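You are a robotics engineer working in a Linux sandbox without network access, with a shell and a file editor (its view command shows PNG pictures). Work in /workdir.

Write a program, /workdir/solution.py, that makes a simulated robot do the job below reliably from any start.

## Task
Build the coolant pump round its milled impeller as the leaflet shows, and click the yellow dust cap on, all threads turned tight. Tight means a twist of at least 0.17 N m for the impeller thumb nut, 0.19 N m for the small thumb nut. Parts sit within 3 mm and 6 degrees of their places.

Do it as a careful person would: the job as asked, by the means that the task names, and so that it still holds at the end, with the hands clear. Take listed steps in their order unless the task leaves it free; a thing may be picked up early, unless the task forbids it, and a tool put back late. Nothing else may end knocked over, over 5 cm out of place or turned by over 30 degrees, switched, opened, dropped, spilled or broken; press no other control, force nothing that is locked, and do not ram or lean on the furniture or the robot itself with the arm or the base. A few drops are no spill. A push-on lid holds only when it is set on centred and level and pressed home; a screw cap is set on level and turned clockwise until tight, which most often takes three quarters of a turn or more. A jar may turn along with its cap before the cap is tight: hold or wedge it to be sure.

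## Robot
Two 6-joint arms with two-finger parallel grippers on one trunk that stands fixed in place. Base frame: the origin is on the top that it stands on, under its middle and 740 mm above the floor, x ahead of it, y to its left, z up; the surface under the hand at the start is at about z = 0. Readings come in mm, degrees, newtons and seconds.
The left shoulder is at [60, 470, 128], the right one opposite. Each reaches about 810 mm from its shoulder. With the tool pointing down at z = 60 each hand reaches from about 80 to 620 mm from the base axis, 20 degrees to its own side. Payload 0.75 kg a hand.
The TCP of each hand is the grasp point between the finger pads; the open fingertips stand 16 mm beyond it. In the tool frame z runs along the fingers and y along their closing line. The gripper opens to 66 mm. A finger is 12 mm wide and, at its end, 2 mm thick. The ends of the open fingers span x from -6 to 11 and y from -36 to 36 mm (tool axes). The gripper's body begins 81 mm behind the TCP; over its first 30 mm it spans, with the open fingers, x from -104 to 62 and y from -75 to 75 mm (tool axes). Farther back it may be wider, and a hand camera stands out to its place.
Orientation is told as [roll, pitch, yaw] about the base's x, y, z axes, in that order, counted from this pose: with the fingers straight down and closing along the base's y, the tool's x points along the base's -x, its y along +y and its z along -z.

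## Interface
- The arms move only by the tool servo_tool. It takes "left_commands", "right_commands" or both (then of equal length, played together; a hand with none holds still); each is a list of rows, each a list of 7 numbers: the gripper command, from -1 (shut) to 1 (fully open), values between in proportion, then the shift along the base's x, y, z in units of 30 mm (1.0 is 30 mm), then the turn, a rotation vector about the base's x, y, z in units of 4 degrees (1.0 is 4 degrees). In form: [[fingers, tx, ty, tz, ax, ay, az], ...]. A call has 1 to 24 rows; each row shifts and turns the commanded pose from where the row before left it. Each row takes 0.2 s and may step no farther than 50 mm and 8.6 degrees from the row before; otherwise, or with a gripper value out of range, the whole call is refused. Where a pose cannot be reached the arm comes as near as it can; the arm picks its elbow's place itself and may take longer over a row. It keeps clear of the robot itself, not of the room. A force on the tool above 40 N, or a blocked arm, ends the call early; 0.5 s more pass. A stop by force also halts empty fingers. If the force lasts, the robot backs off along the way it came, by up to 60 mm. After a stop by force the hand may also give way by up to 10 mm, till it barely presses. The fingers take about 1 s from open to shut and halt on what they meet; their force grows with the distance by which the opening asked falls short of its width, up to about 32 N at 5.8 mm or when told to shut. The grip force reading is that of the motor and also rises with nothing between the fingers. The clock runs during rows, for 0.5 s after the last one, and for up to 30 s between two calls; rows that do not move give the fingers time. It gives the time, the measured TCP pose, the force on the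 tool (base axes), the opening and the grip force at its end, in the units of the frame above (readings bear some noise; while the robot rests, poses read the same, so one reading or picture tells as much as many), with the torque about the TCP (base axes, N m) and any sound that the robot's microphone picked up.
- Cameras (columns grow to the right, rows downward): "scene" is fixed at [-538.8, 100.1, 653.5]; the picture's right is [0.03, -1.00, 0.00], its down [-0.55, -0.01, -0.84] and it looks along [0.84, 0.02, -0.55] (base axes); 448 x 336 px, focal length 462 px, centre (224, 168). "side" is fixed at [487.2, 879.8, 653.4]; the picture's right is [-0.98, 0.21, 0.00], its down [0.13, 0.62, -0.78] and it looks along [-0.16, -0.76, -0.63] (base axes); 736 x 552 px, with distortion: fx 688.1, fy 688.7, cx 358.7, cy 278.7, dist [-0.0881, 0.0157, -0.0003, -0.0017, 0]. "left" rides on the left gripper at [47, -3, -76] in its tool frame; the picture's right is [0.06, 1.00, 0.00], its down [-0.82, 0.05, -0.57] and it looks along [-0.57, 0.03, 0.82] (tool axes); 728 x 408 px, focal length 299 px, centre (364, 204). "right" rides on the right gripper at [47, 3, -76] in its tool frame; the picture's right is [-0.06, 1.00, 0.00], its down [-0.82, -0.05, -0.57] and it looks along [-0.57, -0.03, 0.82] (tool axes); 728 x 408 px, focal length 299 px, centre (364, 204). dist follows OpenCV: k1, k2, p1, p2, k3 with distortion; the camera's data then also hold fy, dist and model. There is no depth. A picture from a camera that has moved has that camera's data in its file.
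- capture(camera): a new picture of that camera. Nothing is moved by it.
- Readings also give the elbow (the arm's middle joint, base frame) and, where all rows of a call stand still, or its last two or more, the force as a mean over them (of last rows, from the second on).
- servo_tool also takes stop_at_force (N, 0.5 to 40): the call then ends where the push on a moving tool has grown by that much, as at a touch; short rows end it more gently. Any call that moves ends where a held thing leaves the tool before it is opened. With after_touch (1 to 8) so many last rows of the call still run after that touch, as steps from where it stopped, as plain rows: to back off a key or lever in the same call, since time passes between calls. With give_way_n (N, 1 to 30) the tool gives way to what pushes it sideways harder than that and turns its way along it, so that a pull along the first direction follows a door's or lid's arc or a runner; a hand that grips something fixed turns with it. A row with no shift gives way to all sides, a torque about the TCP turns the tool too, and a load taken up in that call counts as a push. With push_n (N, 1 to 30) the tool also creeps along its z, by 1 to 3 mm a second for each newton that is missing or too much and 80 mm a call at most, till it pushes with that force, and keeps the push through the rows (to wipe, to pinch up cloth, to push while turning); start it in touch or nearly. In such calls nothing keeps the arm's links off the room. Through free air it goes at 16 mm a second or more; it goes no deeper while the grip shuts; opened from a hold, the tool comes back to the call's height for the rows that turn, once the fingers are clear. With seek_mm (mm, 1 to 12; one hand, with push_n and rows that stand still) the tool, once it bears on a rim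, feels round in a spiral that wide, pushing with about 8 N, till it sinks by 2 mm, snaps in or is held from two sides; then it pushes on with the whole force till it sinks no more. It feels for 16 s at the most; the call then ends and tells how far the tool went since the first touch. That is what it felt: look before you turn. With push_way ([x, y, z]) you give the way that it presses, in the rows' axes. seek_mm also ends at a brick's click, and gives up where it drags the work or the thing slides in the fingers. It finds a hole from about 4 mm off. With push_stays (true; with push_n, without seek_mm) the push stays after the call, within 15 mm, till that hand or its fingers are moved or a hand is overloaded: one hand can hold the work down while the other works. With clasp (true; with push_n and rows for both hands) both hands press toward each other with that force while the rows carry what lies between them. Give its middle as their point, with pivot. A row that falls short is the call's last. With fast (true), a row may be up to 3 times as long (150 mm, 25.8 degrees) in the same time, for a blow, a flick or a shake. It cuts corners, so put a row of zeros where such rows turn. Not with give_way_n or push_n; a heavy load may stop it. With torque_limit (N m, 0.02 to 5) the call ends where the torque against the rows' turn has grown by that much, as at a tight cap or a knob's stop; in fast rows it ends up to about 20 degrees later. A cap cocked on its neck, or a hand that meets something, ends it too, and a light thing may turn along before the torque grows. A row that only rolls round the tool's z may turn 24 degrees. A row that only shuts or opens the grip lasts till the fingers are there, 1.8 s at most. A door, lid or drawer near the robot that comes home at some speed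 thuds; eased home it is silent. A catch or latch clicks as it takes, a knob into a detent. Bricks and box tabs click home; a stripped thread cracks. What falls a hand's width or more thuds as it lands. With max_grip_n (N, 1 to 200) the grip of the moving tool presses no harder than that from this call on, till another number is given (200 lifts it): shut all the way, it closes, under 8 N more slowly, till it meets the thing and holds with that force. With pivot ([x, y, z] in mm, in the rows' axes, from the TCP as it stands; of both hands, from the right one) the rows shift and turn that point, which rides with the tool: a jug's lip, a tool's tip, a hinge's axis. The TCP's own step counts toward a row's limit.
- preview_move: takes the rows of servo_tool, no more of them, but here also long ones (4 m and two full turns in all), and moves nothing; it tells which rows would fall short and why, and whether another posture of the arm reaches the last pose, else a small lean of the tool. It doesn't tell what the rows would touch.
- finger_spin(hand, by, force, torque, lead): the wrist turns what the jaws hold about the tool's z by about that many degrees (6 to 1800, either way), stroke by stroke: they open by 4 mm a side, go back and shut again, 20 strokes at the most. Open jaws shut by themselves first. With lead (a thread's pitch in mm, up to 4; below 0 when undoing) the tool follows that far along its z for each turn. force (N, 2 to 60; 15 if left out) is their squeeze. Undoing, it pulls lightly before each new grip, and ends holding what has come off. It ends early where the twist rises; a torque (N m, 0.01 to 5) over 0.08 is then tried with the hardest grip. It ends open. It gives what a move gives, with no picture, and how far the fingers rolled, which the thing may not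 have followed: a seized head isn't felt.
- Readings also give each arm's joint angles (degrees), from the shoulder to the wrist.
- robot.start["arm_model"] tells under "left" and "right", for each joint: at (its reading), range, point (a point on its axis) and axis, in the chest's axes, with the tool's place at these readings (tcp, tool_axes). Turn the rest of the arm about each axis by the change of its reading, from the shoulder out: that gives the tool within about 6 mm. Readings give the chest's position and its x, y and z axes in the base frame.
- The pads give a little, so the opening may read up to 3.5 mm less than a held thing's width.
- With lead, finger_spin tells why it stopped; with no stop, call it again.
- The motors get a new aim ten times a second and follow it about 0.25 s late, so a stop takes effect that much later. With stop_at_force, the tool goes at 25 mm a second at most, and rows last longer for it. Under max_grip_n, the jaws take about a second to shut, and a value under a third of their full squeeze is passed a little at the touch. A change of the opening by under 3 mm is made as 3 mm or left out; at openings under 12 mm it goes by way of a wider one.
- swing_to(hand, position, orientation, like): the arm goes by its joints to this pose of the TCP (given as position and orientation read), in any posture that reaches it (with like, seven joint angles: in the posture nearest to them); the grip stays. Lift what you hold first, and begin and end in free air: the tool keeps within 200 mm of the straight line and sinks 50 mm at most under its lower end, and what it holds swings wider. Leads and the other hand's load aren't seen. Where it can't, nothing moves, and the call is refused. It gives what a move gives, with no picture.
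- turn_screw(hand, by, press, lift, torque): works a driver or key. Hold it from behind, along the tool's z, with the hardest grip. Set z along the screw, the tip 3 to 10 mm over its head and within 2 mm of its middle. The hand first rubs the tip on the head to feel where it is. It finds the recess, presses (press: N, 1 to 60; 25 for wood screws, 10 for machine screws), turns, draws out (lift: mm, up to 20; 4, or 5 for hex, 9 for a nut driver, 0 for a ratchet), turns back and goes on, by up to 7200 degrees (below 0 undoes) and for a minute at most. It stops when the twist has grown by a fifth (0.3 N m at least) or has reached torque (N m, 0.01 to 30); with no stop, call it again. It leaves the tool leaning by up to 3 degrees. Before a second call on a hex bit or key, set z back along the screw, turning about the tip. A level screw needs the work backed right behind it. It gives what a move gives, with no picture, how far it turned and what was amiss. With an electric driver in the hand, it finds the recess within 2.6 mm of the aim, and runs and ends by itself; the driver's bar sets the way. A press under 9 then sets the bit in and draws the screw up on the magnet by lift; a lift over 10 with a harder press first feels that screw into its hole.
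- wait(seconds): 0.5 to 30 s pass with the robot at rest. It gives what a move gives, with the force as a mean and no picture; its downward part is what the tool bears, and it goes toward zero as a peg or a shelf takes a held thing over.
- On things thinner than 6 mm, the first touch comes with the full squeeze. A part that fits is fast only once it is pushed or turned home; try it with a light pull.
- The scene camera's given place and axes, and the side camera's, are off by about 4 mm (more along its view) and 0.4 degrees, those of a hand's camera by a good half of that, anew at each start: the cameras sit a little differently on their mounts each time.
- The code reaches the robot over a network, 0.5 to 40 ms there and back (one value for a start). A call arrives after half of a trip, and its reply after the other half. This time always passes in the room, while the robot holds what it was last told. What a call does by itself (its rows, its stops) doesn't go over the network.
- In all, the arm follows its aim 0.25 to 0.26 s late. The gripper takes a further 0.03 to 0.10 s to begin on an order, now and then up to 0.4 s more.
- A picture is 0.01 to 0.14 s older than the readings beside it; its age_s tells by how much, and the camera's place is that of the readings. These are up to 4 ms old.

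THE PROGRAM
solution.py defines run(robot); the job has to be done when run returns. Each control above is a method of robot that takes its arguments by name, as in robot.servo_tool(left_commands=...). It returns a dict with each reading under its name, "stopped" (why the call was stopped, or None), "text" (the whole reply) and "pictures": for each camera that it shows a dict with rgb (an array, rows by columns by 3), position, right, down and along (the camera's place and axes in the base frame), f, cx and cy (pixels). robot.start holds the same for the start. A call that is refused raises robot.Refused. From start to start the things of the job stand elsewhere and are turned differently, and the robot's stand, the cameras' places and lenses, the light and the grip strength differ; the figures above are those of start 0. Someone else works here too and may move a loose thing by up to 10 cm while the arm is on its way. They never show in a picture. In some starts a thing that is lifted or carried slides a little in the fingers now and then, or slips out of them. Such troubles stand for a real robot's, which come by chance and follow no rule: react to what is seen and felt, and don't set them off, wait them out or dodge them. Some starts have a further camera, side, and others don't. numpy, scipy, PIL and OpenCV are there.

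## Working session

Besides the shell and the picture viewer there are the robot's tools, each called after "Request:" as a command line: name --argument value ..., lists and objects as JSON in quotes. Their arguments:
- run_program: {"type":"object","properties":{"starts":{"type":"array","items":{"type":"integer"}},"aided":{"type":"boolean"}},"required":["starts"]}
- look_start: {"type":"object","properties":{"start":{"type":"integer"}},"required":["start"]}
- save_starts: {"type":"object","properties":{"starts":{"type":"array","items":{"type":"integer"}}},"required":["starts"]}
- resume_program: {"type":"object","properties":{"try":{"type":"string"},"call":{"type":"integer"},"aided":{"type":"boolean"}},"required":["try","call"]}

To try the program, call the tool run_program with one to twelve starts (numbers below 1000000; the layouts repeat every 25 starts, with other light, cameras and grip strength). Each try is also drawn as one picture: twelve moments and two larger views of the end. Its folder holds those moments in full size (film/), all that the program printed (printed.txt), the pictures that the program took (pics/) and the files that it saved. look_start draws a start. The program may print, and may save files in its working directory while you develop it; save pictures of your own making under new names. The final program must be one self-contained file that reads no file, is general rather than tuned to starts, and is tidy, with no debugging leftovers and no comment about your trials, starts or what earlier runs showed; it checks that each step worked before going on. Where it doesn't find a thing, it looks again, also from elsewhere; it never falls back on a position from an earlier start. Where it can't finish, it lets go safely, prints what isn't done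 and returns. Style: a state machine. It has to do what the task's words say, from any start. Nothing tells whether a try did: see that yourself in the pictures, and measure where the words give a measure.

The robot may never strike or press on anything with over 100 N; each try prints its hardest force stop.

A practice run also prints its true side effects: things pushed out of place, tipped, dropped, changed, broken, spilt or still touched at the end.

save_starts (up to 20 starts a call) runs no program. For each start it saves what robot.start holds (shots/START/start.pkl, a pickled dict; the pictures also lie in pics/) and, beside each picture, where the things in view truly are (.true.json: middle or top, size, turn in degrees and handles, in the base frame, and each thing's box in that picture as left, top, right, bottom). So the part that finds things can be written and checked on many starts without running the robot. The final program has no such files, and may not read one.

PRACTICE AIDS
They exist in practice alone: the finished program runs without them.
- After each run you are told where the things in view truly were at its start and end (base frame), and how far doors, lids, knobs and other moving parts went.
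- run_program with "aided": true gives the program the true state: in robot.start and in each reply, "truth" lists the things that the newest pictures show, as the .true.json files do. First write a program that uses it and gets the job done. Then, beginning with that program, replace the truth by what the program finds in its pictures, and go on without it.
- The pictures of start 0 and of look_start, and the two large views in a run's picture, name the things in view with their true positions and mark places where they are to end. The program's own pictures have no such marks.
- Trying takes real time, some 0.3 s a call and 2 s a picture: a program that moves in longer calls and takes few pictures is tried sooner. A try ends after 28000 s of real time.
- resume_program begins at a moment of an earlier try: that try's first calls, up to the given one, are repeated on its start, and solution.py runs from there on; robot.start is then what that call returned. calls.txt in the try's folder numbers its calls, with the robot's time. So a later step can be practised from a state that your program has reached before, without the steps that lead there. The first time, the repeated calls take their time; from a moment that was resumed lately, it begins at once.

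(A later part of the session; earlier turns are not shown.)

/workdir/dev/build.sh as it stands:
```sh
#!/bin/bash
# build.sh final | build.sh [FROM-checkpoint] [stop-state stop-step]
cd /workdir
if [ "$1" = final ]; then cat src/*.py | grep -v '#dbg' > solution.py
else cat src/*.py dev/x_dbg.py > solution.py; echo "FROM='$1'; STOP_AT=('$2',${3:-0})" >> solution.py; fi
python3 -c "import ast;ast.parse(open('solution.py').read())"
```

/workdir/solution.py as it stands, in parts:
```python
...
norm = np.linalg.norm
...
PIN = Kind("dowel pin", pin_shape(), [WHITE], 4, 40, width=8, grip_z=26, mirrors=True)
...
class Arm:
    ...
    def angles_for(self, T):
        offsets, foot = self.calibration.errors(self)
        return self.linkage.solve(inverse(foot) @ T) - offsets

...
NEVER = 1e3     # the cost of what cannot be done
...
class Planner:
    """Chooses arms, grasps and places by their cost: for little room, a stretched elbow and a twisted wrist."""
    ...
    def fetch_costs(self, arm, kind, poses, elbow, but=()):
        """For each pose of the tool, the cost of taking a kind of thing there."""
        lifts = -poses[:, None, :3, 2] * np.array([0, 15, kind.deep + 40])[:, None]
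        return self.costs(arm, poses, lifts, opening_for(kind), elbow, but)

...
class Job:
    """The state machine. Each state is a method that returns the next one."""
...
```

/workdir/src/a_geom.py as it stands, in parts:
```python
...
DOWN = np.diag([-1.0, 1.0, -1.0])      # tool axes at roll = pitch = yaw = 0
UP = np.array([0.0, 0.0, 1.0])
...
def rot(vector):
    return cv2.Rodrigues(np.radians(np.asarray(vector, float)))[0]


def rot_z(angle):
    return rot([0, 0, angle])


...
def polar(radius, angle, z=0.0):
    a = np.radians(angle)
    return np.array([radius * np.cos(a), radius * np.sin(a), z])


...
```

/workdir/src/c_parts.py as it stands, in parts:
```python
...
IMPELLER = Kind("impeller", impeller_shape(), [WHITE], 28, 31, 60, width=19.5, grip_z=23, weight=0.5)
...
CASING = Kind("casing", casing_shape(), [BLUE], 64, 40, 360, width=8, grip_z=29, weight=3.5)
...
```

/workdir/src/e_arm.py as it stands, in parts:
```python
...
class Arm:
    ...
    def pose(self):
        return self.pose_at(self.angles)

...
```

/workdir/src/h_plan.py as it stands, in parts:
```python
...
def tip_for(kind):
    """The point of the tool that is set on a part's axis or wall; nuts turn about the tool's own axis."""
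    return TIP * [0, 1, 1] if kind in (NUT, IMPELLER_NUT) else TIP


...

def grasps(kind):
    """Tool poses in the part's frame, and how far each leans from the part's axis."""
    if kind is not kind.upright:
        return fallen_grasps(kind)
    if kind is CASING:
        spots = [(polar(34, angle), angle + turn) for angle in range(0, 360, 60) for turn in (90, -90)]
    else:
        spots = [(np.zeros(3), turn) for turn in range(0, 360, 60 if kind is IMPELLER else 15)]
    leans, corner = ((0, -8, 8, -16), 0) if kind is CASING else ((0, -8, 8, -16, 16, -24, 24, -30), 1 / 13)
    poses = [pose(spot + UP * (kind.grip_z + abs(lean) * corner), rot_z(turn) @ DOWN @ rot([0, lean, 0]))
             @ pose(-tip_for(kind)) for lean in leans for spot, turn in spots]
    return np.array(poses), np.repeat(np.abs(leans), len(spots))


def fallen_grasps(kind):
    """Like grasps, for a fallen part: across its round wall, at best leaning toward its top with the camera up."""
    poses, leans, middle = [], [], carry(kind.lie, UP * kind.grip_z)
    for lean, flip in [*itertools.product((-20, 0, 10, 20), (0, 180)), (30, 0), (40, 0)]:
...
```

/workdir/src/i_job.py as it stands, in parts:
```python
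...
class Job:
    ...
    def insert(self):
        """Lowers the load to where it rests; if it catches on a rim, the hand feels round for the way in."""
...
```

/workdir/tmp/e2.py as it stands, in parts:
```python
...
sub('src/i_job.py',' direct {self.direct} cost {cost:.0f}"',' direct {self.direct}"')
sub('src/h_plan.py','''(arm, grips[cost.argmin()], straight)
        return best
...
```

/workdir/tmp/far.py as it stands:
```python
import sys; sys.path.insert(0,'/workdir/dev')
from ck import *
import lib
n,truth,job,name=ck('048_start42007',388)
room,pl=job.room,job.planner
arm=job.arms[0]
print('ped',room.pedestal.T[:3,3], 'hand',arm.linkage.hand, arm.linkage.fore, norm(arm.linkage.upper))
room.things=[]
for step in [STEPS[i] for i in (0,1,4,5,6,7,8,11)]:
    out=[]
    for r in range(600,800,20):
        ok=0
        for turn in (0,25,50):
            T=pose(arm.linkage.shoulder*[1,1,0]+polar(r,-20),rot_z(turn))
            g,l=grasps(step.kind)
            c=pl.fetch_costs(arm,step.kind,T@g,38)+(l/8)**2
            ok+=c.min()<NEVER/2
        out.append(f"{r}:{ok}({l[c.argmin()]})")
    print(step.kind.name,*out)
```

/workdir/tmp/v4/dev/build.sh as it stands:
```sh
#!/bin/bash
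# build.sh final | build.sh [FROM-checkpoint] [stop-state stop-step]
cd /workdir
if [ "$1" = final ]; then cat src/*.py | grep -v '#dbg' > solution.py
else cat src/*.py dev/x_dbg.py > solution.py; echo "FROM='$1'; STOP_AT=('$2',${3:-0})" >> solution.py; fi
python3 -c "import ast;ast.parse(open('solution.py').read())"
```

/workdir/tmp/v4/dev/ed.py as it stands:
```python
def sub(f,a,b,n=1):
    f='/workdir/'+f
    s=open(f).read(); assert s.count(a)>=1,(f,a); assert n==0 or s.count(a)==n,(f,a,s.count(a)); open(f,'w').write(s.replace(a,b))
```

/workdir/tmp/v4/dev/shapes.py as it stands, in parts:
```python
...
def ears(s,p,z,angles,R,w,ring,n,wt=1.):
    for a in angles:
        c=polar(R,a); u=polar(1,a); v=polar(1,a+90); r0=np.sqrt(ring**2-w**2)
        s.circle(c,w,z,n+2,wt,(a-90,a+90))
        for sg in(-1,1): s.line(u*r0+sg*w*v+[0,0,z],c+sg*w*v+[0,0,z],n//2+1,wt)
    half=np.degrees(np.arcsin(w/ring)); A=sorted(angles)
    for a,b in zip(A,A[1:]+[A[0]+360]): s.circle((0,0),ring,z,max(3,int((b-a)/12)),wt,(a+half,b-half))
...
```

```bash
cd /workdir && cat dev/x_dbg.py && python3 - <<'E'
import sys; sys.path.insert(0,'dev')
from ed import sub
sub('src/h_plan.py','''def grasps(kind):
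    """Tool poses in the part's frame, and how far each leans from the part's axis."""
    if kind is not kind.upright:
        return fallen_grasps(kind)
    if kind is CASING:
        spots = [(polar(34, angle), angle + turn) for angle in range(0, 360, 60) for turn in (90, -90)]
    else:
        spots = [(np.zeros(3), turn) for turn in range(0, 360, 60 if kind is IMPELLER else 15)]
    leans, corner = ((0, -8, 8, -16), 0) if kind is CASING else ((0, -8, 8, -16, 16, -24, 24, -30), 1 / 13)
    poses = [pose(spot + UP * (kind.grip_z + abs(lean) * corner), rot_z(turn) @ DOWN @ rot([0, lean, 0]))
             @ pose(-tip_for(kind)) for lean in leans for spot, turn in spots]
    return np.array(poses), np.repeat(np.abs(leans), len(spots))
''','''def grasps(kind):
    """Tool poses in the part's frame, and how far each leans from the part's axis.

    Leaning fingers are shifted to keep their corners off the table, and off the casing's ears.
    """
    if kind is not kind.upright:
        return fallen_grasps(kind)
    if kind is CASING:
        spots = [pose(polar(34, angle), rot_z(angle + turn)) for angle in range(0, 360, 60) for turn in (90, -90)]
        shifts = {lean: np.array([1 / 4, 0, 1 / 6]) * max(-lean - 16, 0) for lean in (0, -8, 8, -16, -31, -40)}
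    else:
        spots = [pose(axes=rot_z(turn)) for turn in range(0, 360, 60 if kind is IMPELLER else 15)]
        shifts = {lean: UP * abs(lean) / 13 for lean in (0, -8, 8, -16, 16, -24, 24, -30, -40)}
    poses = [spot @ pose(UP * kind.grip_z + shift, DOWN @ rot([0, lean, 0])) @ pose(-tip_for(kind))
             for lean, shift in shifts.items() for spot in spots]
    return np.array(poses), np.repeat(np.abs(list(shifts)), len(spots))
''')
E
python3 tmp/far.py
```

```text
# ---- development harness
import pickle,time,sys
np.set_printoptions(suppress=True,precision=1,linewidth=220)
KINDS={'shaft seal':SEAL,'bronze spacer':SPACER,'milled impeller':IMPELLER,'dowel pin':PIN,'pump casing':CASING,'inlet cover':COVER,'impeller thumb nut':IMPELLER_NUT,'dust cap':CAP,'small thumb nut':NUT,'dowel holder':HOLDER}
class Spy:
    def __init__(s,robot): s.r=robot; s.start=robot.start; s.Refused=robot.Refused; s.truth=robot.start.get('truth'); s.n=0; s.last=robot.start; s.cams=[]
    def __getattr__(s,name):
        f=getattr(s.r,name)
        def g(**k):
            try: r=f(**k)
            except s.Refused as e: s.n+=1; note('REFUSED',name,str(e)[:300]); raise
            s.n+=1; s.last=r
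            if r.get('truth'): s.truth=r['truth']
            if sounds(r): note('SOUND',sounds(r))
            return r
        return g
def sounds(r): return [l[:120] for l in r.get('text','').split('\n') if 'sound' in l.lower() or 'heard' in l.lower()]
JOINTS=[]; SPY=None; LOG=None; CAMS=[]; _print=print
def note(*a,level=0):
    s=f'[{SPY.n}] '+' '.join(f'{x:.2f}' if isinstance(x,float) else str(x) for x in a)
    LOG.write(f'{level} {s}\n'); LOG.flush()
    if level<0: _print(s)
def print(*a): note(*a,level=-1)
def note_sightings(pic,seen):
    note('  sees',', '.join(f'{t.kind.name.split()[0]}-{t.kind.name.split()[-1]}{round(tilt_of(t.kind.lie)) or str()} {t.T[0,3]:.0f},{t.T[1,3]:.0f}{(chr(44)+str(round(t.T[2,3])))*(t.kind.upright is PIN)} {t.likeness:.2f}/{t.scale:.1f}' for t in seen),level=1)
def note_truth(job):
    tr=SPY.truth
    if not tr: return
    p=[t for t in tr if t['name']=='pump pedestal']
    if not p: return
    P=pose([*p[0]['centre'][:2],0],rot_z(p[0]['yaw'])); c=carry(P@job.seat,[0,0,8])
    ts=[t for t in tr if KINDS.get(t['name']) is job.step.kind]
    if ts:
        t=min(ts,key=lambda t:norm(t['centre']-c)); note('   truth',t['name'],carry(inverse(P),t['centre']),t['foot_top_z'],'tilt',t['tilt'],'ped',p[0]['centre'][:2],p[0]['yaw'])
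class _P(pickle.Pickler):
    def persistent_id(s,o):
        if isinstance(o,Spy): return ('robot',)
        if isinstance(o,Kind) and o.name!='pedestal': return ('kind',o.name)+(() if o.upright is o else (o.upright.fallen.index(o),))
        if isinstance(o,Step): return ('step',STEPS.index(o))
        if isinstance(o,type) and globals().get(o.__name__) is o and o.__module__==__name__: return ('class',o.__name__)
class _U(pickle.Unpickler):
    def persistent_load(s,p):
        if p[0]=='robot': return SPY
        if p[0]=='step': return STEPS[p[1]]
        if p[0]=='kind': k=[k for k in globals().values() if isinstance(k,Kind) and k.name==p[1]][0]; return k.fallen[p[2]] if p[2:] else k
        return globals()[p[1]]
def note_state(job,state):
    name=state.__name__
    note('==',name,job.step.kind.name if job.steps else '',f"t={SPY.last.get('time',0):.0f}",level=0)
    if name in ('next_step','recover','align','screw','press','find_pedestal','check','insert','pick','set_down'):
        for v in [a.view for a in job.arms]: v._edge_maps=v._colours=None; v.rgb=v.tone=None
        for a in job.arms: a.reply={k:v for k,v in a.reply.items() if k!='pictures'}
        with open(f'ck_{SPY.n}.pkl','wb') as f: _P(f).dump((SPY.n,SPY.truth,job,name))
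    if name==STOP_AT[0] and len(STEPS)-len(job.steps)>=STOP_AT[1]: raise SystemExit
_look=Arm.look
def _logged(arm):
    p=_look(arm); CAMS.append(dict(n=SPY.n,hand=arm.hand,camera=p.camera,mount=arm.mount,width=arm.width,ped=arm.calibration.pedestal(),held=arm.held if arm.load else None,load=arm.load and arm.load.kind.name,truth=SPY.truth,doubt=p.doubt)); return p
Arm.look=_logged
def run(robot):
    global SPY,LOG
    SPY=Spy(robot); LOG=open('log.txt','w'); t0=time.process_time()
    if globals().get('NOSIDE'): SPY.start=dict(robot.start,pictures={k:v for k,v in robot.start['pictures'].items() if k!='side'})
    try:
        if FROM: SPY.n,SPY.truth,job,name=_U(open(FROM,'rb')).load(); job.__dict__={**dict(turned=0.,fast=False),**job.__dict__}; [a.__dict__.setdefault('snapped',False) for a in job.arms]; job.room.__dict__={**Room(job.arms).__dict__,**job.room.__dict__}; (experiment(job) if 'experiment' in globals() else job.run(getattr(job,name)))
        else: experiment(Job(SPY)) if 'experiment' in globals() else Job(SPY).run()
    except SystemExit: pass
    except Exception:
        import traceback; note(traceback.format_exc()[-900:],level=-1)
    finally: pickle.dump(CAMS,open('cams.pkl','wb')); pickle.dump(JOINTS,open('joints.pkl','wb')); _print('calls',SPY.n,'cpu',round(time.process_time()-t0))
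ped [275.45  50.91   0.  ] hand 199.72007911073936 299.94009401878907 305.91686779254263
shaft seal 600:3(16) 620:3(16) 640:3(24) 660:3(30) 680:3(30) 700:3(40) 720:3(40) 740:0(0) 760:0(0) 780:0(0)
bronze spacer 600:3(16) 620:3(16) 640:3(24) 660:3(30) 680:3(30) 700:3(40) 720:3(40) 740:0(0) 760:0(0) 780:0(0)
impeller 600:3(16) 620:3(24) 640:3(24) 660:3(30) 680:3(40) 700:3(40) 720:0(0) 740:0(0) 760:0(0) 780:0(0)
impeller thumb nut 600:3(16) 620:3(16) 640:3(24) 660:3(30) 680:3(30) 700:3(40) 720:3(40) 740:0(0) 760:0(0) 780:0(0)
casing 600:3(16) 620:3(16) 640:3(31) 660:3(31) 680:3(31) 700:3(40) 720:0(0) 740:0(0) 760:0(0) 780:0(0)
inlet cover 600:3(16) 620:3(24) 640:3(24) 660:3(30) 680:3(40) 700:3(40) 720:3(40) 740:0(0) 760:0(0) 780:0(0)
small thumb nut 600:3(16) 620:3(16) 640:3(24) 660:3(30) 680:3(30) 700:3(40) 720:3(40) 740:0(0) 760:0(0) 780:0(0)
dust cap 600:3(16) 620:3(16) 640:3(24) 660:3(30) 680:3(30) 700:3(40) 720:3(40) 740:0(0) 760:0(0) 780:0(0)
```

```bash
cd /workdir && dev/build.sh /workdir/runs/048_start42007/ck_388.pkl && echo "NOSIDE=True" >> solution.py && cat > tmp/x_steep.py <<'E'
_plan=Planner.plan; _done=set()
def _steep(self,thing,step,present=None):
    kind=thing.kind
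    if step not in _done and kind is kind.upright and kind is not PIN:
        grips,leans=grasps(kind); best=(NEVER/2,None)
        for arm in self.arms:
            poses=thing.T@grips; but=[thing]
            c=self.fetch_costs(arm,kind,poses,38,but)+NEVER*(leans<35)
            ang=arm.angles_for(poses); c=c+np.maximum(ang[:,2]-55,0)/5
            if arm is present: c+=np.minimum(norm(poses[:,:3,:3]-arm.pose[:3,:3],axis=(1,2))*8,2.5)-4
            best=min(best,(c.min(),(arm,grips[c.argmin()],False)),key=cost_of)
        if best[1] and best[0]<12: return best[1]
    return _plan(self,thing,step,present)
Planner.plan=_steep
_sd=Job.set_down
def set_down(self):
    _done.add(self.step); return _sd(self)
Job.set_down=set_down
E
tail -3 solution.py
```

```text
    finally: pickle.dump(CAMS,open('cams.pkl','wb')); pickle.dump(JOINTS,open('joints.pkl','wb')); _print('calls',SPY.n,'cpu',round(time.process_time()-t0))
FROM='/workdir/runs/048_start42007/ck_388.pkl'; STOP_AT=('',0)
NOSIDE=True
```

Request:
resume_program --try "048_start42007" --call 388 --aided true

```text
start 42007: the program ran to its end; ended at 1080 s after 530 calls; force stops 0; side effects: none; picture: runs/049_start42007/film.png
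truly, at the start (base frame, mm): shaft seal middle [387.0, 272.0, 5.0], turned -11.0 degrees; bronze spacer middle [109.0, 99.0, 5.0], turned -153.0 degrees; milled impeller middle [546.0, 375.0, 16.0], turned -17.0 degrees; dowel pin middle [91.0, -169.0, 24.0], turned -143.0 degrees; pump casing middle [501.0, 86.0, 20.0], turned -114.0 degrees; inlet cover middle [272.0, -156.0, 19.0], turned -140.0 degrees; impeller thumb nut middle [403.0, 178.0, 11.0], turned 13.0 degrees; dust cap middle [-33.0, -104.0, 7.0], turned 17.0 degrees; small thumb nut middle [328.0, -62.0, 8.0], turned -47.0 degrees; small thumb nut middle [87.0, -268.0, 8.0], turned -126.0 degrees; small thumb nut middle [-54.0, -204.0, 8.0], turned 158.0 degrees; pump pedestal middle [276.0, 50.0, 51.0], turned -135.0 degrees; leaflet middle [565.0, -203.0, 133.0], turned -136.0 degrees; dowel holder middle [71.0, -184.0, 10.0], turned -143.0 degrees
truly, at the end (base frame, mm): shaft seal middle [275.0, 49.0, 44.0], turned -43.0 degrees; bronze spacer middle [275.0, 49.0, 53.0], turned -125.0 degrees; milled impeller middle [276.0, 50.0, 73.0], turned -18.0 degrees; dowel pin middle [326.0, 63.0, 46.0], turned -150.0 degrees; pump casing middle [275.0, 48.0, 60.0], turned -136.0 degrees; inlet cover middle [264.0, 46.0, 99.0], turned 105.0 degrees; impeller thumb nut middle [276.0, 50.0, 99.0], turned 47.0 degrees; dust cap middle [275.0, 49.0, 115.0], turned -43.0 degrees; small thumb nut middle [225.0, 36.0, 96.0], turned 74.0 degrees; small thumb nut middle [289.0, 101.0, 96.0], turned 11.0 degrees; small thumb nut middle [313.0, 12.0, 96.0], turned -102.0 degrees; dowel holder middle [69.0, -186.0, 10.0], turned -144.0 degrees; pump pedestal middle [276.0, 50.0, 51.0], turned -135.0 degrees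; leaflet middle [565.0, -203.0, 133.0], turned -136.0 degrees
[646] Tight: small thumb nut, 0.28 N m, 6.0 turns
[767] Tight: small thumb nut, 0.31 N m, 6.0 turns
[866] Tight: small thumb nut, 0.28 N m, 6.0 turns
[916] The cap has clicked on.
[918] The pump is built.
calls 918 cpu 66
```

```bash
cd /workdir; head -60 runs/049_start42007/log.txt | cut -c1-200
```

```text
0 [388] == pick casing t=435
1 [392]   spot share 0.03 [-2.7 -2.1  0.5  0.   0.   0. ]
0 [392] == approach casing t=0
0 [392]  plan left lean -8 direct True [-40.   42.6  59.8  -9.8  72.4  42.9] [500.6  88.4  -2.7]
3 [392]   route gap 12 ends [ 7.8 87.1]
1 [395]   sees 
0 [395] == find casing t=0
0 [395] == search casing t=0
3 [395]   route gap 100 ends [ 89.6 100. ]
3 [397]   route gap 100 ends [100. 100.]
1 [401]   sees casing-casing 582,50 0.85/0.8
0 [401] == find casing t=0
0 [401] == approach casing t=0
0 [401]  plan left lean -31 direct False [-36.8  49.2  52.1   6.8  49.8 -22.2] [582.4  50.3  -2.2]
3 [401]   route gap 62 ends [100.   62.2]
1 [404]   sees casing-casing 580,50 0.88/1.4
1 [404]  plan left lean -31 direct False [-36.9  48.8  52.9   6.9  49.4 -22.4] [580.1  50.1  -2.5]
0 [405] == pick casing t=0
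1 [409]   spot share 0.87 [ 0.2  0.1  0.4 -0.  -0.3 -0. ]
1 [413]   at grasp [-0.4 -0.5 -0.6 -0.   0.   0. ]
0 [415]   load share 0.83 [-0.3  2.  -0.  -0.  -0.2  3.3] w 8.40
1 [418]   load share 0.82 [-0.   0.  -0.1  0.   0.  -0.1] w 8.40
0 [418] == set_down casing t=0
3 [418]   route gap 10 ends [ 7.4 10. ]
1 [421]   load share 0.81 [-0.   0.1 -0.1  0.   0.1  0. ] w 8.40
2 [423]   lower 6.00 [ 0.  0. 17.] [0.6, -1.3, 3.1]
2 [424]   lower 6.00 [ 0.   0.  10.9] [0.9, -1.1, 3.1]
2 [425]   lower 6.00 [0.  0.  5.3] [1.2, -1.3, 4.1]
2 [426]   lower 3.00 [0.  0.  1.9] [1.4, -1.2, 3.7]
2 [427]   lower 3.00 [ 0.   0.  -1.5] [0.5, -1.8, 3.8]
2 [428]   lower 3.00 [ 0.  0. -2.] [-0.6, 0.0, 7.9]
1 [429]   lower 3.00 [ 0.  0. -2.] [-3.3, 1.9, 16.2]
0 [429]   set down at [318.  251.5  -2. ] tilt 1.05 lean 31.71 [-32.7  -7.6 143.4  -4.6  13.   -0.8] 16.20
0 [432] == approach casing t=483
0 [432]  plan left lean 0 direct True [-44.    8.  116.4  -4.   56.2 -15.9] [317.7 251.8   0. ]
3 [432]   route gap 28 ends [25.3 95.9]
1 [435]   sees casing-casing 317,253 0.81/1.4
1 [435]  plan left lean 0 direct True [-43.9   7.9 116.7  -4.   55.9 -15.7] [317.3 253.   -1.3]
0 [436] == pick casing t=0
1 [440]   spot share 0.85 [ 0.1  0.8 -0.2 -0.1 -0.  -0. ]
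1 [444]   at grasp [ 0.9 -0.1 -0.4 -0.  -0.1  0.2]
1 [446]   load share 0.82 [ 0.2 -0.5 -0.2 -0.1 -0.   0.6] w 8.40
1 [449]   load share 0.83 [ 0.  -0.  -0.1  0.1 -0.   0.1] w 8.40
0 [449] == align casing t=0
1 [449]   overview [46.  42.7 76.4 80.7 30.3 33.9 42.7 33.6]
3 [449]   route gap 29 ends [12.1 45.5]
1 [452]   load share 0.79 [ 0.1 -0.  -0.1  0.1 -0.2  0.2] w 8.40
1 [452]   pedestal True share 0.65 n 45 [ 0.3 -0.2 -1.4 -0.1  0.2 -0.2]
2 [455]   off 14 [-1.  -0.8 -2.3] [ 0.  -0.1 -0.4]
1 [457]   pedestal True share 0.72 n 51 [-1.2 -0.  -0.4 -0.2  0.  -0.1]
2 [457]   off 9 [ 0.1 -1.7  1.1] [-0.2 -0.2 -0.6]
1 [459]   load share 0.79 [ 0.  -0.  -0.1 -0.1  0.  -0. ] w 8.40
2 [459]   pedestal True share 0.71 n 51 [-0.5 -0.3 -0.6 -0.2 -0.  -0.1]
2 [459]   off 5 [ 0.8 -0.2  1.6] [-0.2 -0.2 -0.8]
2 [461]   pedestal True share 0.73 n 49 [-0.   0.1 -0.4 -0.1 -0.3 -0. ]
1 [461]   off 2 [-0.6  0.6 -1.3] [ 0.  -0.1 -0.8]
0 [461] == insert casing t=0
2 [462]   lower 3 [-0.4  0.5 59.2] [1.1, -3.9, 1.2]
2 [463]   lower 3 [-0.2 -0.1 57.8] [1.5, -4.0, 2.4]
2 [464]   lower 3 [-0.4 -0.2 54. ] [1.9, -3.1, 3.1]
```

View /workdir/runs/049_start42007/film.png

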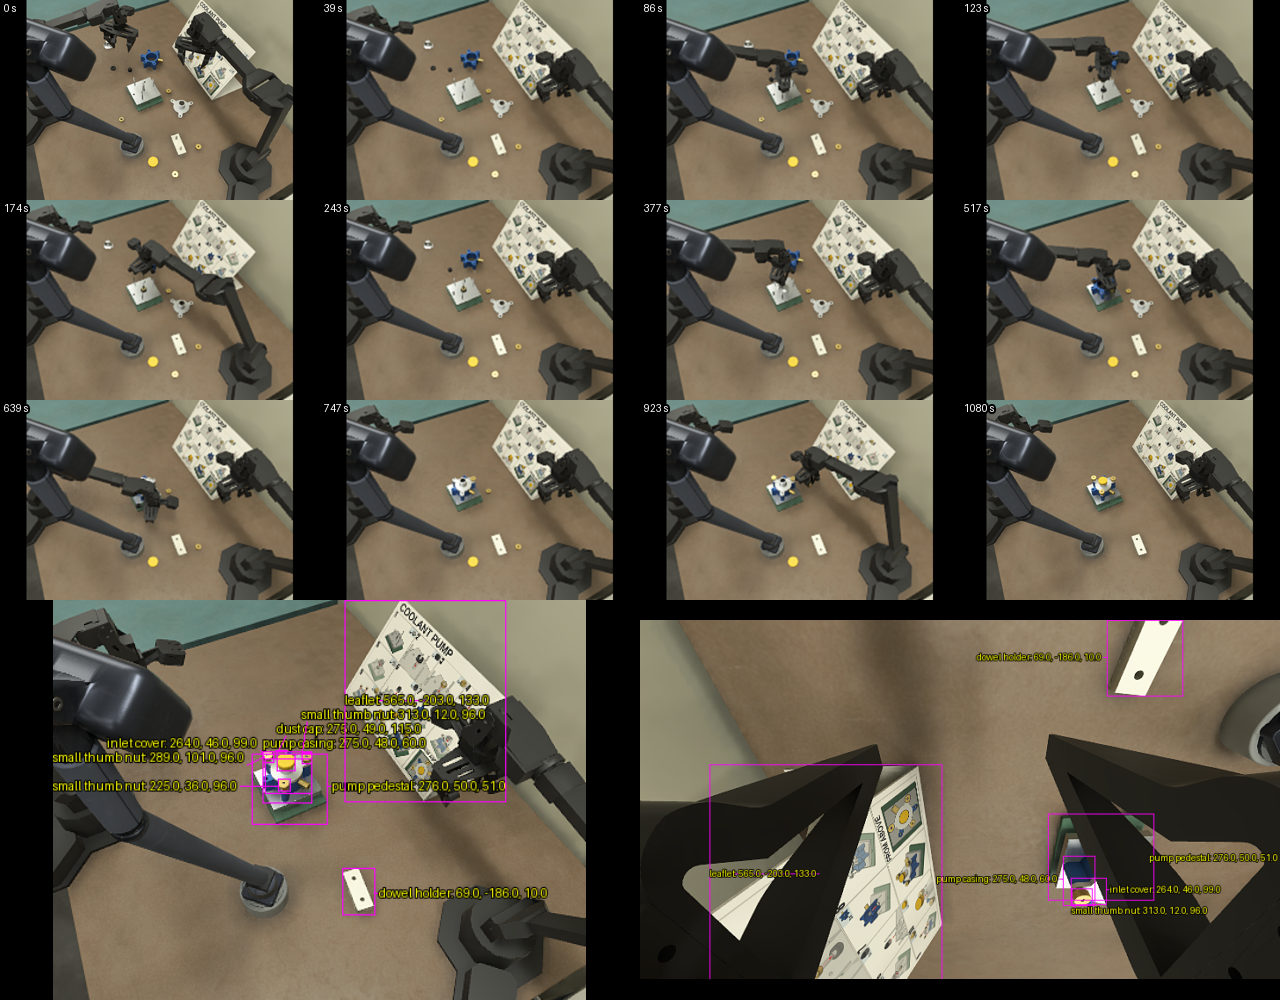

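```bash
cd /workdir && tar czf bak/v14.tgz src dev && dev/build.sh && cat tmp/x_steep.py >> solution.py
```

```text
(no output)
```

Request:
run_program --starts '[43000,43002,43005,43008,43013,43019]' --aided true

```text
start 43000: the program ran to its end; ended at 1223 s after 1045 calls; force stops 0; side effects: none; picture: runs/050_start43000/film.png
truly, at the start (base frame, mm): shaft seal middle [609.0, 191.0, 5.0], turned 0.0 degrees; bronze spacer middle [145.0, 35.0, 5.0], turned -26.0 degrees; milled impeller middle [306.0, 442.0, 16.0], turned -29.0 degrees; dowel pin middle [172.0, -135.0, 24.0], turned -101.0 degrees; dowel pin middle [162.0, -184.0, 24.0], turned -101.0 degrees; pump casing middle [511.0, 108.0, 20.0], turned -141.0 degrees; inlet cover middle [289.0, -71.0, 19.0], turned -121.0 degrees; impeller thumb nut middle [406.0, 254.0, 11.0], turned -31.0 degrees; dust cap middle [64.0, -91.0, 7.0], turned 64.0 degrees; small thumb nut middle [72.0, 71.0, 8.0], turned 156.0 degrees; small thumb nut middle [150.0, 179.0, 8.0], turned -86.0 degrees; small thumb nut middle [51.0, 225.0, 8.0], turned 68.0 degrees; pump pedestal middle [276.0, 120.0, 51.0], turned -135.0 degrees; leaflet middle [548.0, -122.0, 133.0], turned -135.0 degrees; dowel holder middle [167.0, -160.0, 10.0], turned -101.0 degrees
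truly, at the end (base frame, mm): shaft seal middle [276.0, 120.0, 44.0], turned -75.0 degrees; bronze spacer middle [276.0, 120.0, 53.0], turned 1.0 degrees; milled impeller middle [276.0, 120.0, 73.0], turned -76.0 degrees; dowel pin middle [326.0, 134.0, 46.0], turned -75.0 degrees; dowel pin middle [239.0, 157.0, 46.0], turned -75.0 degrees; pump casing middle [275.0, 118.0, 60.0], turned -134.0 degrees; inlet cover middle [285.0, 111.0, 99.0], turned -135.0 degrees; impeller thumb nut middle [276.0, 120.0, 99.0], turned 108.0 degrees; dust cap middle [276.0, 120.0, 115.0], turned 49.0 degrees; small thumb nut middle [290.0, 171.0, 96.0], turned 93.0 degrees; small thumb nut middle [313.0, 83.0, 96.0], turned -162.0 degrees; small thumb nut middle [225.0, 106.0, 96.0], turned 5.0 degrees; dowel holder middle [166.0, -159.0, 10.0], turned -101.0 degrees; pump pedestal middle [276.0, 120.0, 51.0], turned -135.0 degrees; leaflet middle [548.0, -122.0, 133.0], turned -135.0 degrees
[436] Tight: impeller thumb nut, 0.28 N m, 6.1 turns
[716] Tight: small thumb nut, 0.29 N m, 6.0 turns
[844] Tight: small thumb nut, 0.28 N m, 6.0 turns
[967] Tight: small thumb nut, 0.29 N m, 6.0 turns
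[1043] The cap has clicked on.
[1045] The pump is built.
calls 1045 cpu 121

start 43002: the program ran to its end; ended at 1205 s after 973 calls; force stops 0; side effects: none; picture: runs/050_start43002/film.png
truly, at the start (base frame, mm): shaft seal middle [190.0, 165.0, 5.0], turned -83.0 degrees; bronze spacer middle [348.0, 338.0, 5.0], turned -42.0 degrees; milled impeller middle [281.0, 312.0, 16.0], turned -8.0 degrees; dowel pin middle [12.0, -164.0, 24.0], turned -121.0 degrees; dowel pin middle [-14.0, -207.0, 24.0], turned -121.0 degrees; pump casing middle [493.0, 112.0, 20.0], turned 144.0 degrees; inlet cover middle [145.0, -86.0, 19.0], turned -121.0 degrees; impeller thumb nut middle [266.0, 198.0, 11.0], turned -41.0 degrees; dust cap middle [119.0, -267.0, 7.0], turned 115.0 degrees; small thumb nut middle [136.0, 72.0, 8.0], turned -46.0 degrees; small thumb nut middle [71.0, 60.0, 8.0], turned 123.0 degrees; small thumb nut middle [450.0, -59.0, 8.0], turned 111.0 degrees; pump pedestal middle [276.0, 49.0, 51.0], turned -135.0 degrees; leaflet middle [583.0, -119.0, 133.0], turned -134.0 degrees; dowel holder middle [-1.0, -185.0, 10.0], turned -121.0 degrees
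truly, at the end (base frame, mm): dowel pin middle [239.0, 87.0, 46.0], turned -150.0 degrees; pump casing middle [275.0, 48.0, 60.0], turned -135.0 degrees; inlet cover middle [264.0, 47.0, 99.0], turned 105.0 degrees; impeller thumb nut middle [276.0, 50.0, 99.0], turned -4.0 degrees; dust cap middle [276.0, 50.0, 115.0], turned 129.0 degrees; small thumb nut middle [289.0, 101.0, 96.0], turned -8.0 degrees; small thumb nut middle [313.0, 12.0, 96.0], turned 109.0 degrees; small thumb nut middle [225.0, 36.0, 96.0], turned 33.0 degrees; dowel holder middle [-1.0, -187.0, 10.0], turned -121.0 degrees; pump pedestal middle [276.0, 50.0, 51.0], turned -135.0 degrees
[382] Tight: impeller thumb nut, 0.29 N m, 6.0 turns
[680] Tight: small thumb nut, 0.29 N m, 6.0 turns
[767] Tight: small thumb nut, 0.32 N m, 6.1 turns
[890] Tight: small thumb nut, 0.34 N m, 6.0 turns
[971] The cap has clicked on.
[973] The pump is built.
calls 973 cpu 165

start 43005: the program ran to its end; ended at 677 s after 600 calls; force stops 0; side effects: none; picture: runs/050_start43005/film.png
truly, at the start (base frame, mm): shaft seal middle [155.0, 83.0, 5.0], turned -108.0 degrees; bronze spacer middle [302.0, 204.0, 5.0], turned -140.0 degrees; milled impeller middle [567.0, 344.0, 16.0], turned 26.0 degrees; dowel pin middle [72.0, -86.0, 24.0], turned -150.0 degrees; dowel pin middle [29.0, -111.0, 24.0], turned -150.0 degrees; pump casing middle [447.0, 125.0, 20.0], turned -148.0 degrees; inlet cover middle [218.0, -160.0, 19.0], turned 33.0 degrees; impeller thumb nut middle [512.0, 245.0, 11.0], turned -142.0 degrees; dust cap middle [-101.0, -232.0, 7.0], turned -60.0 degrees; small thumb nut middle [130.0, -231.0, 8.0], turned -75.0 degrees; small thumb nut middle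 [150.0, 147.0, 8.0], turned -58.0 degrees; small thumb nut middle [155.0, -367.0, 8.0], turned 24.0 degrees; leaflet middle [587.0, -129.0, 133.0], turned -141.0 degrees
truly, at the end (base frame, mm): milled impeller middle [276.0, 50.0, 73.0], turned 37.0 degrees; pump casing middle [275.0, 48.0, 60.0], turned -135.0 degrees; inlet cover middle [424.0, 167.0, 19.0], turned 60.0 degrees; impeller thumb nut middle [276.0, 50.0, 99.0], turned -146.0 degrees; dust cap middle [-101.0, -232.0, 7.0], turned -60.0 degrees; small thumb nut middle [130.0, -231.0, 8.0], turned -75.0 degrees; small thumb nut middle [150.0, 147.0, 8.0], turned -58.0 degrees; small thumb nut middle [155.0, -367.0, 8.0], turned 24.0 degrees; pump pedestal middle [276.0, 50.0, 51.0], turned -135.0 degrees; dowel holder middle [51.0, -98.0, 10.0], turned -150.0 degrees
[416] Tight: impeller thumb nut, 0.30 N m, 6.1 turns
[439] Trouble: the casing has slipped out of the fingers
[523] Trouble: the left arm finds no way
[582] Giving up: finding the pedestal has failed 5 times
[600] Not done: inlet cover, small thumb nut, small thumb nut, small thumb nut, dust cap
calls 600 cpu 92

start 43008: the program ran to its end; ended at 1189 s after 1022 calls; force stops 0; side effects: none; picture: runs/050_start43008/film.png
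truly, at the start (base frame, mm): shaft seal middle [355.0, 224.0, 5.0], turned 111.0 degrees; bronze spacer middle [509.0, 402.0, 5.0], turned 137.0 degrees; milled impeller middle [175.0, 279.0, 16.0], turned -170.0 degrees; dowel pin middle [123.0, -166.0, 24.0], turned -162.0 degrees; dowel pin middle [76.0, -181.0, 24.0], turned -162.0 degrees; pump casing middle [502.0, 153.0, 20.0], turned 9.0 degrees; inlet cover middle [223.0, -95.0, 19.0], turned 121.0 degrees; impeller thumb nut middle [418.0, 295.0, 11.0], turned -97.0 degrees; dust cap middle [0.0, -104.0, 7.0], turned 126.0 degrees; small thumb nut middle [41.0, 101.0, 8.0], turned -83.0 degrees; small thumb nut middle [139.0, 209.0, 8.0], turned 10.0 degrees; small thumb nut middle [345.0, 21.0, 8.0], turned -82.0 degrees; pump pedestal middle [276.0, 120.0, 51.0], turned -135.0 degrees; leaflet middle [589.0, -112.0, 133.0], turned -132.0 degrees; dowel holder middle [99.0, -174.0, 10.0], turned -162.0 degrees
truly, at the end (base frame, mm): milled impeller middle [275.0, 120.0, 73.0], turned -137.0 degrees; dowel pin middle [326.0, 133.0, 46.0], turned -120.0 degrees; pump casing middle [274.0, 118.0, 60.0], turned -135.0 degrees; inlet cover middle [284.0, 112.0, 99.0], turned -135.0 degrees; impeller thumb nut middle [275.0, 120.0, 99.0], turned -121.0 degrees; dust cap middle [275.0, 121.0, 115.0], turned -175.0 degrees; small thumb nut middle [313.0, 83.0, 96.0], turned -29.0 degrees; small thumb nut middle [289.0, 171.0, 96.0], turned -146.0 degrees; small thumb nut middle [224.0, 107.0, 96.0], turned -71.0 degrees; dowel holder middle [99.0, -174.0, 10.0], turned -162.0 degrees; pump pedestal middle [275.0, 120.0, 51.0], turned -135.0 degrees
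[318] Trouble: the impeller thumb nut has slipped out of the fingers
[413] Tight: impeller thumb nut, 0.32 N m, 6.0 turns
[438] Trouble: the casing has slipped out of the fingers
[693] Tight: small thumb nut, 0.35 N m, 6.1 turns
[831] Tight: small thumb nut, 0.35 N m, 6.1 turns
[955] Tight: small thumb nut, 0.31 N m, 6.1 turns
[1020] The cap has clicked on.
[1022] The pump is built.
calls 1022 cpu 129

start 43013: the program ran to its end; ended at 1406 s after 1153 calls; force stops 0; side effects: none; picture: runs/050_start43013/film.png
truly, at the start (base frame, mm): shaft seal middle [493.0, 287.0, 5.0], turned -128.0 degrees; bronze spacer middle [389.0, 346.0, 5.0], turned -116.0 degrees; milled impeller middle [321.0, 223.0, 16.0], turned 173.0 degrees; dowel pin middle [30.0, -149.0, 24.0], turned -151.0 degrees; dowel pin middle [-14.0, -173.0, 24.0], turned -151.0 degrees; pump casing middle [457.0, 127.0, 20.0], turned 50.0 degrees; inlet cover middle [232.0, -125.0, 19.0], turned -134.0 degrees; impeller thumb nut middle [596.0, 247.0, 11.0], turned 56.0 degrees; dust cap middle [59.0, -233.0, 7.0], turned 107.0 degrees; small thumb nut middle [184.0, -267.0, 8.0], turned -55.0 degrees; small thumb nut middle [355.0, -55.0, 8.0], turned -173.0 degrees; small thumb nut middle [101.0, 9.0, 8.0], turned -46.0 degrees; pump pedestal middle [276.0, 50.0, 51.0], turned -135.0 degrees; leaflet middle [551.0, -169.0, 133.0], turned -143.0 degrees; dowel holder middle [8.0, -161.0, 10.0], turned -151.0 degrees
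truly, at the end (base frame, mm): shaft seal middle [275.0, 50.0, 45.0], turned 71.0 degrees; bronze spacer middle [276.0, 50.0, 53.0], turned 176.0 degrees; milled impeller middle [276.0, 50.0, 73.0], turned 164.0 degrees; pump casing middle [274.0, 48.0, 60.0], turned -135.0 degrees; inlet cover middle [278.0, 61.0, 99.0], turned -15.0 degrees; impeller thumb nut middle [275.0, 50.0, 99.0], turned -119.0 degrees; dust cap middle [275.0, 50.0, 115.0], turned -116.0 degrees; small thumb nut middle [224.0, 36.0, 96.0], turned -43.0 degrees; small thumb nut middle [289.0, 101.0, 96.0], turned -131.0 degrees; small thumb nut middle [313.0, 12.0, 96.0], turned 30.0 degrees; dowel holder middle [9.0, -164.0, 10.0], turned -153.0 degrees; pump pedestal middle [275.0, 50.0, 51.0], turned -135.0 degrees; leaflet middle [551.0, -169.0, 133.0], turned -143.0 degrees
[148] Trouble: the bronze spacer has slipped out of the fingers
[446] Tight: impeller thumb nut, 0.27 N m, 6.0 turns
[697] Tight: small thumb nut, 0.27 N m, 6.1 turns
[755] Trouble: the small thumb nut has slipped out of the fingers
[877] Tight: small thumb nut, 0.30 N m, 6.0 turns
[1055] Tight: small thumb nut, 0.30 N m, 6.1 turns
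[1151] The cap has clicked on.
[1153] The pump is built.
calls 1153 cpu 202

start 43019: the program ran to its end; ended at 1250 s after 1045 calls; force stops 0; side effects: none; picture: runs/050_start43019/film.png
truly, at the start (base frame, mm): shaft seal middle [301.0, -84.0, 5.0], turned 119.0 degrees; bronze spacer middle [113.0, 102.0, 5.0], turned 10.0 degrees; milled impeller middle [382.0, 285.0, 16.0], turned -46.0 degrees; dowel pin middle [23.0, -163.0, 24.0], turned -114.0 degrees; dowel pin middle [3.0, -208.0, 24.0], turned -114.0 degrees; pump casing middle [459.0, 153.0, 20.0], turned -157.0 degrees; inlet cover middle [154.0, -79.0, 19.0], turned 137.0 degrees; impeller thumb nut middle [590.0, 217.0, 11.0], turned 62.0 degrees; dust cap middle [241.0, -196.0, 7.0], turned -142.0 degrees; small thumb nut middle [141.0, 239.0, 8.0], turned -159.0 degrees; small thumb nut middle [278.0, 197.0, 8.0], turned -112.0 degrees; small thumb nut middle [59.0, -101.0, 8.0], turned -129.0 degrees; pump pedestal middle [276.0, 50.0, 51.0], turned -135.0 degrees; leaflet middle [570.0, -103.0, 133.0], turned -138.0 degrees; dowel holder middle [13.0, -186.0, 10.0], turned -114.0 degrees
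truly, at the end (base frame, mm): milled impeller middle [276.0, 49.0, 73.0], turned -73.0 degrees; dowel pin middle [239.0, 86.0, 46.0], turned -165.0 degrees; pump casing middle [275.0, 48.0, 60.0], turned -135.0 degrees; inlet cover middle [278.0, 62.0, 99.0], turned -15.0 degrees; impeller thumb nut middle [276.0, 50.0, 99.0], turned -113.0 degrees; dust cap middle [275.0, 50.0, 115.0], turned 128.0 degrees; small thumb nut middle [225.0, 36.0, 96.0], turned -101.0 degrees; small thumb nut middle [289.0, 101.0, 96.0], turned -55.0 degrees; small thumb nut middle [313.0, 12.0, 96.0], turned 99.0 degrees; dowel holder middle [12.0, -184.0, 10.0], turned -114.0 degrees; pump pedestal middle [276.0, 50.0, 51.0], turned -135.0 degrees
[447] Tight: impeller thumb nut, 0.27 N m, 6.0 turns
[754] Tight: small thumb nut, 0.28 N m, 6.2 turns
[841] Tight: small thumb nut, 0.30 N m, 6.0 turns
[965] Tight: small thumb nut, 0.28 N m, 6.0 turns
[1043] The cap has clicked on.
[1045] The pump is built.
calls 1045 cpu 136
```

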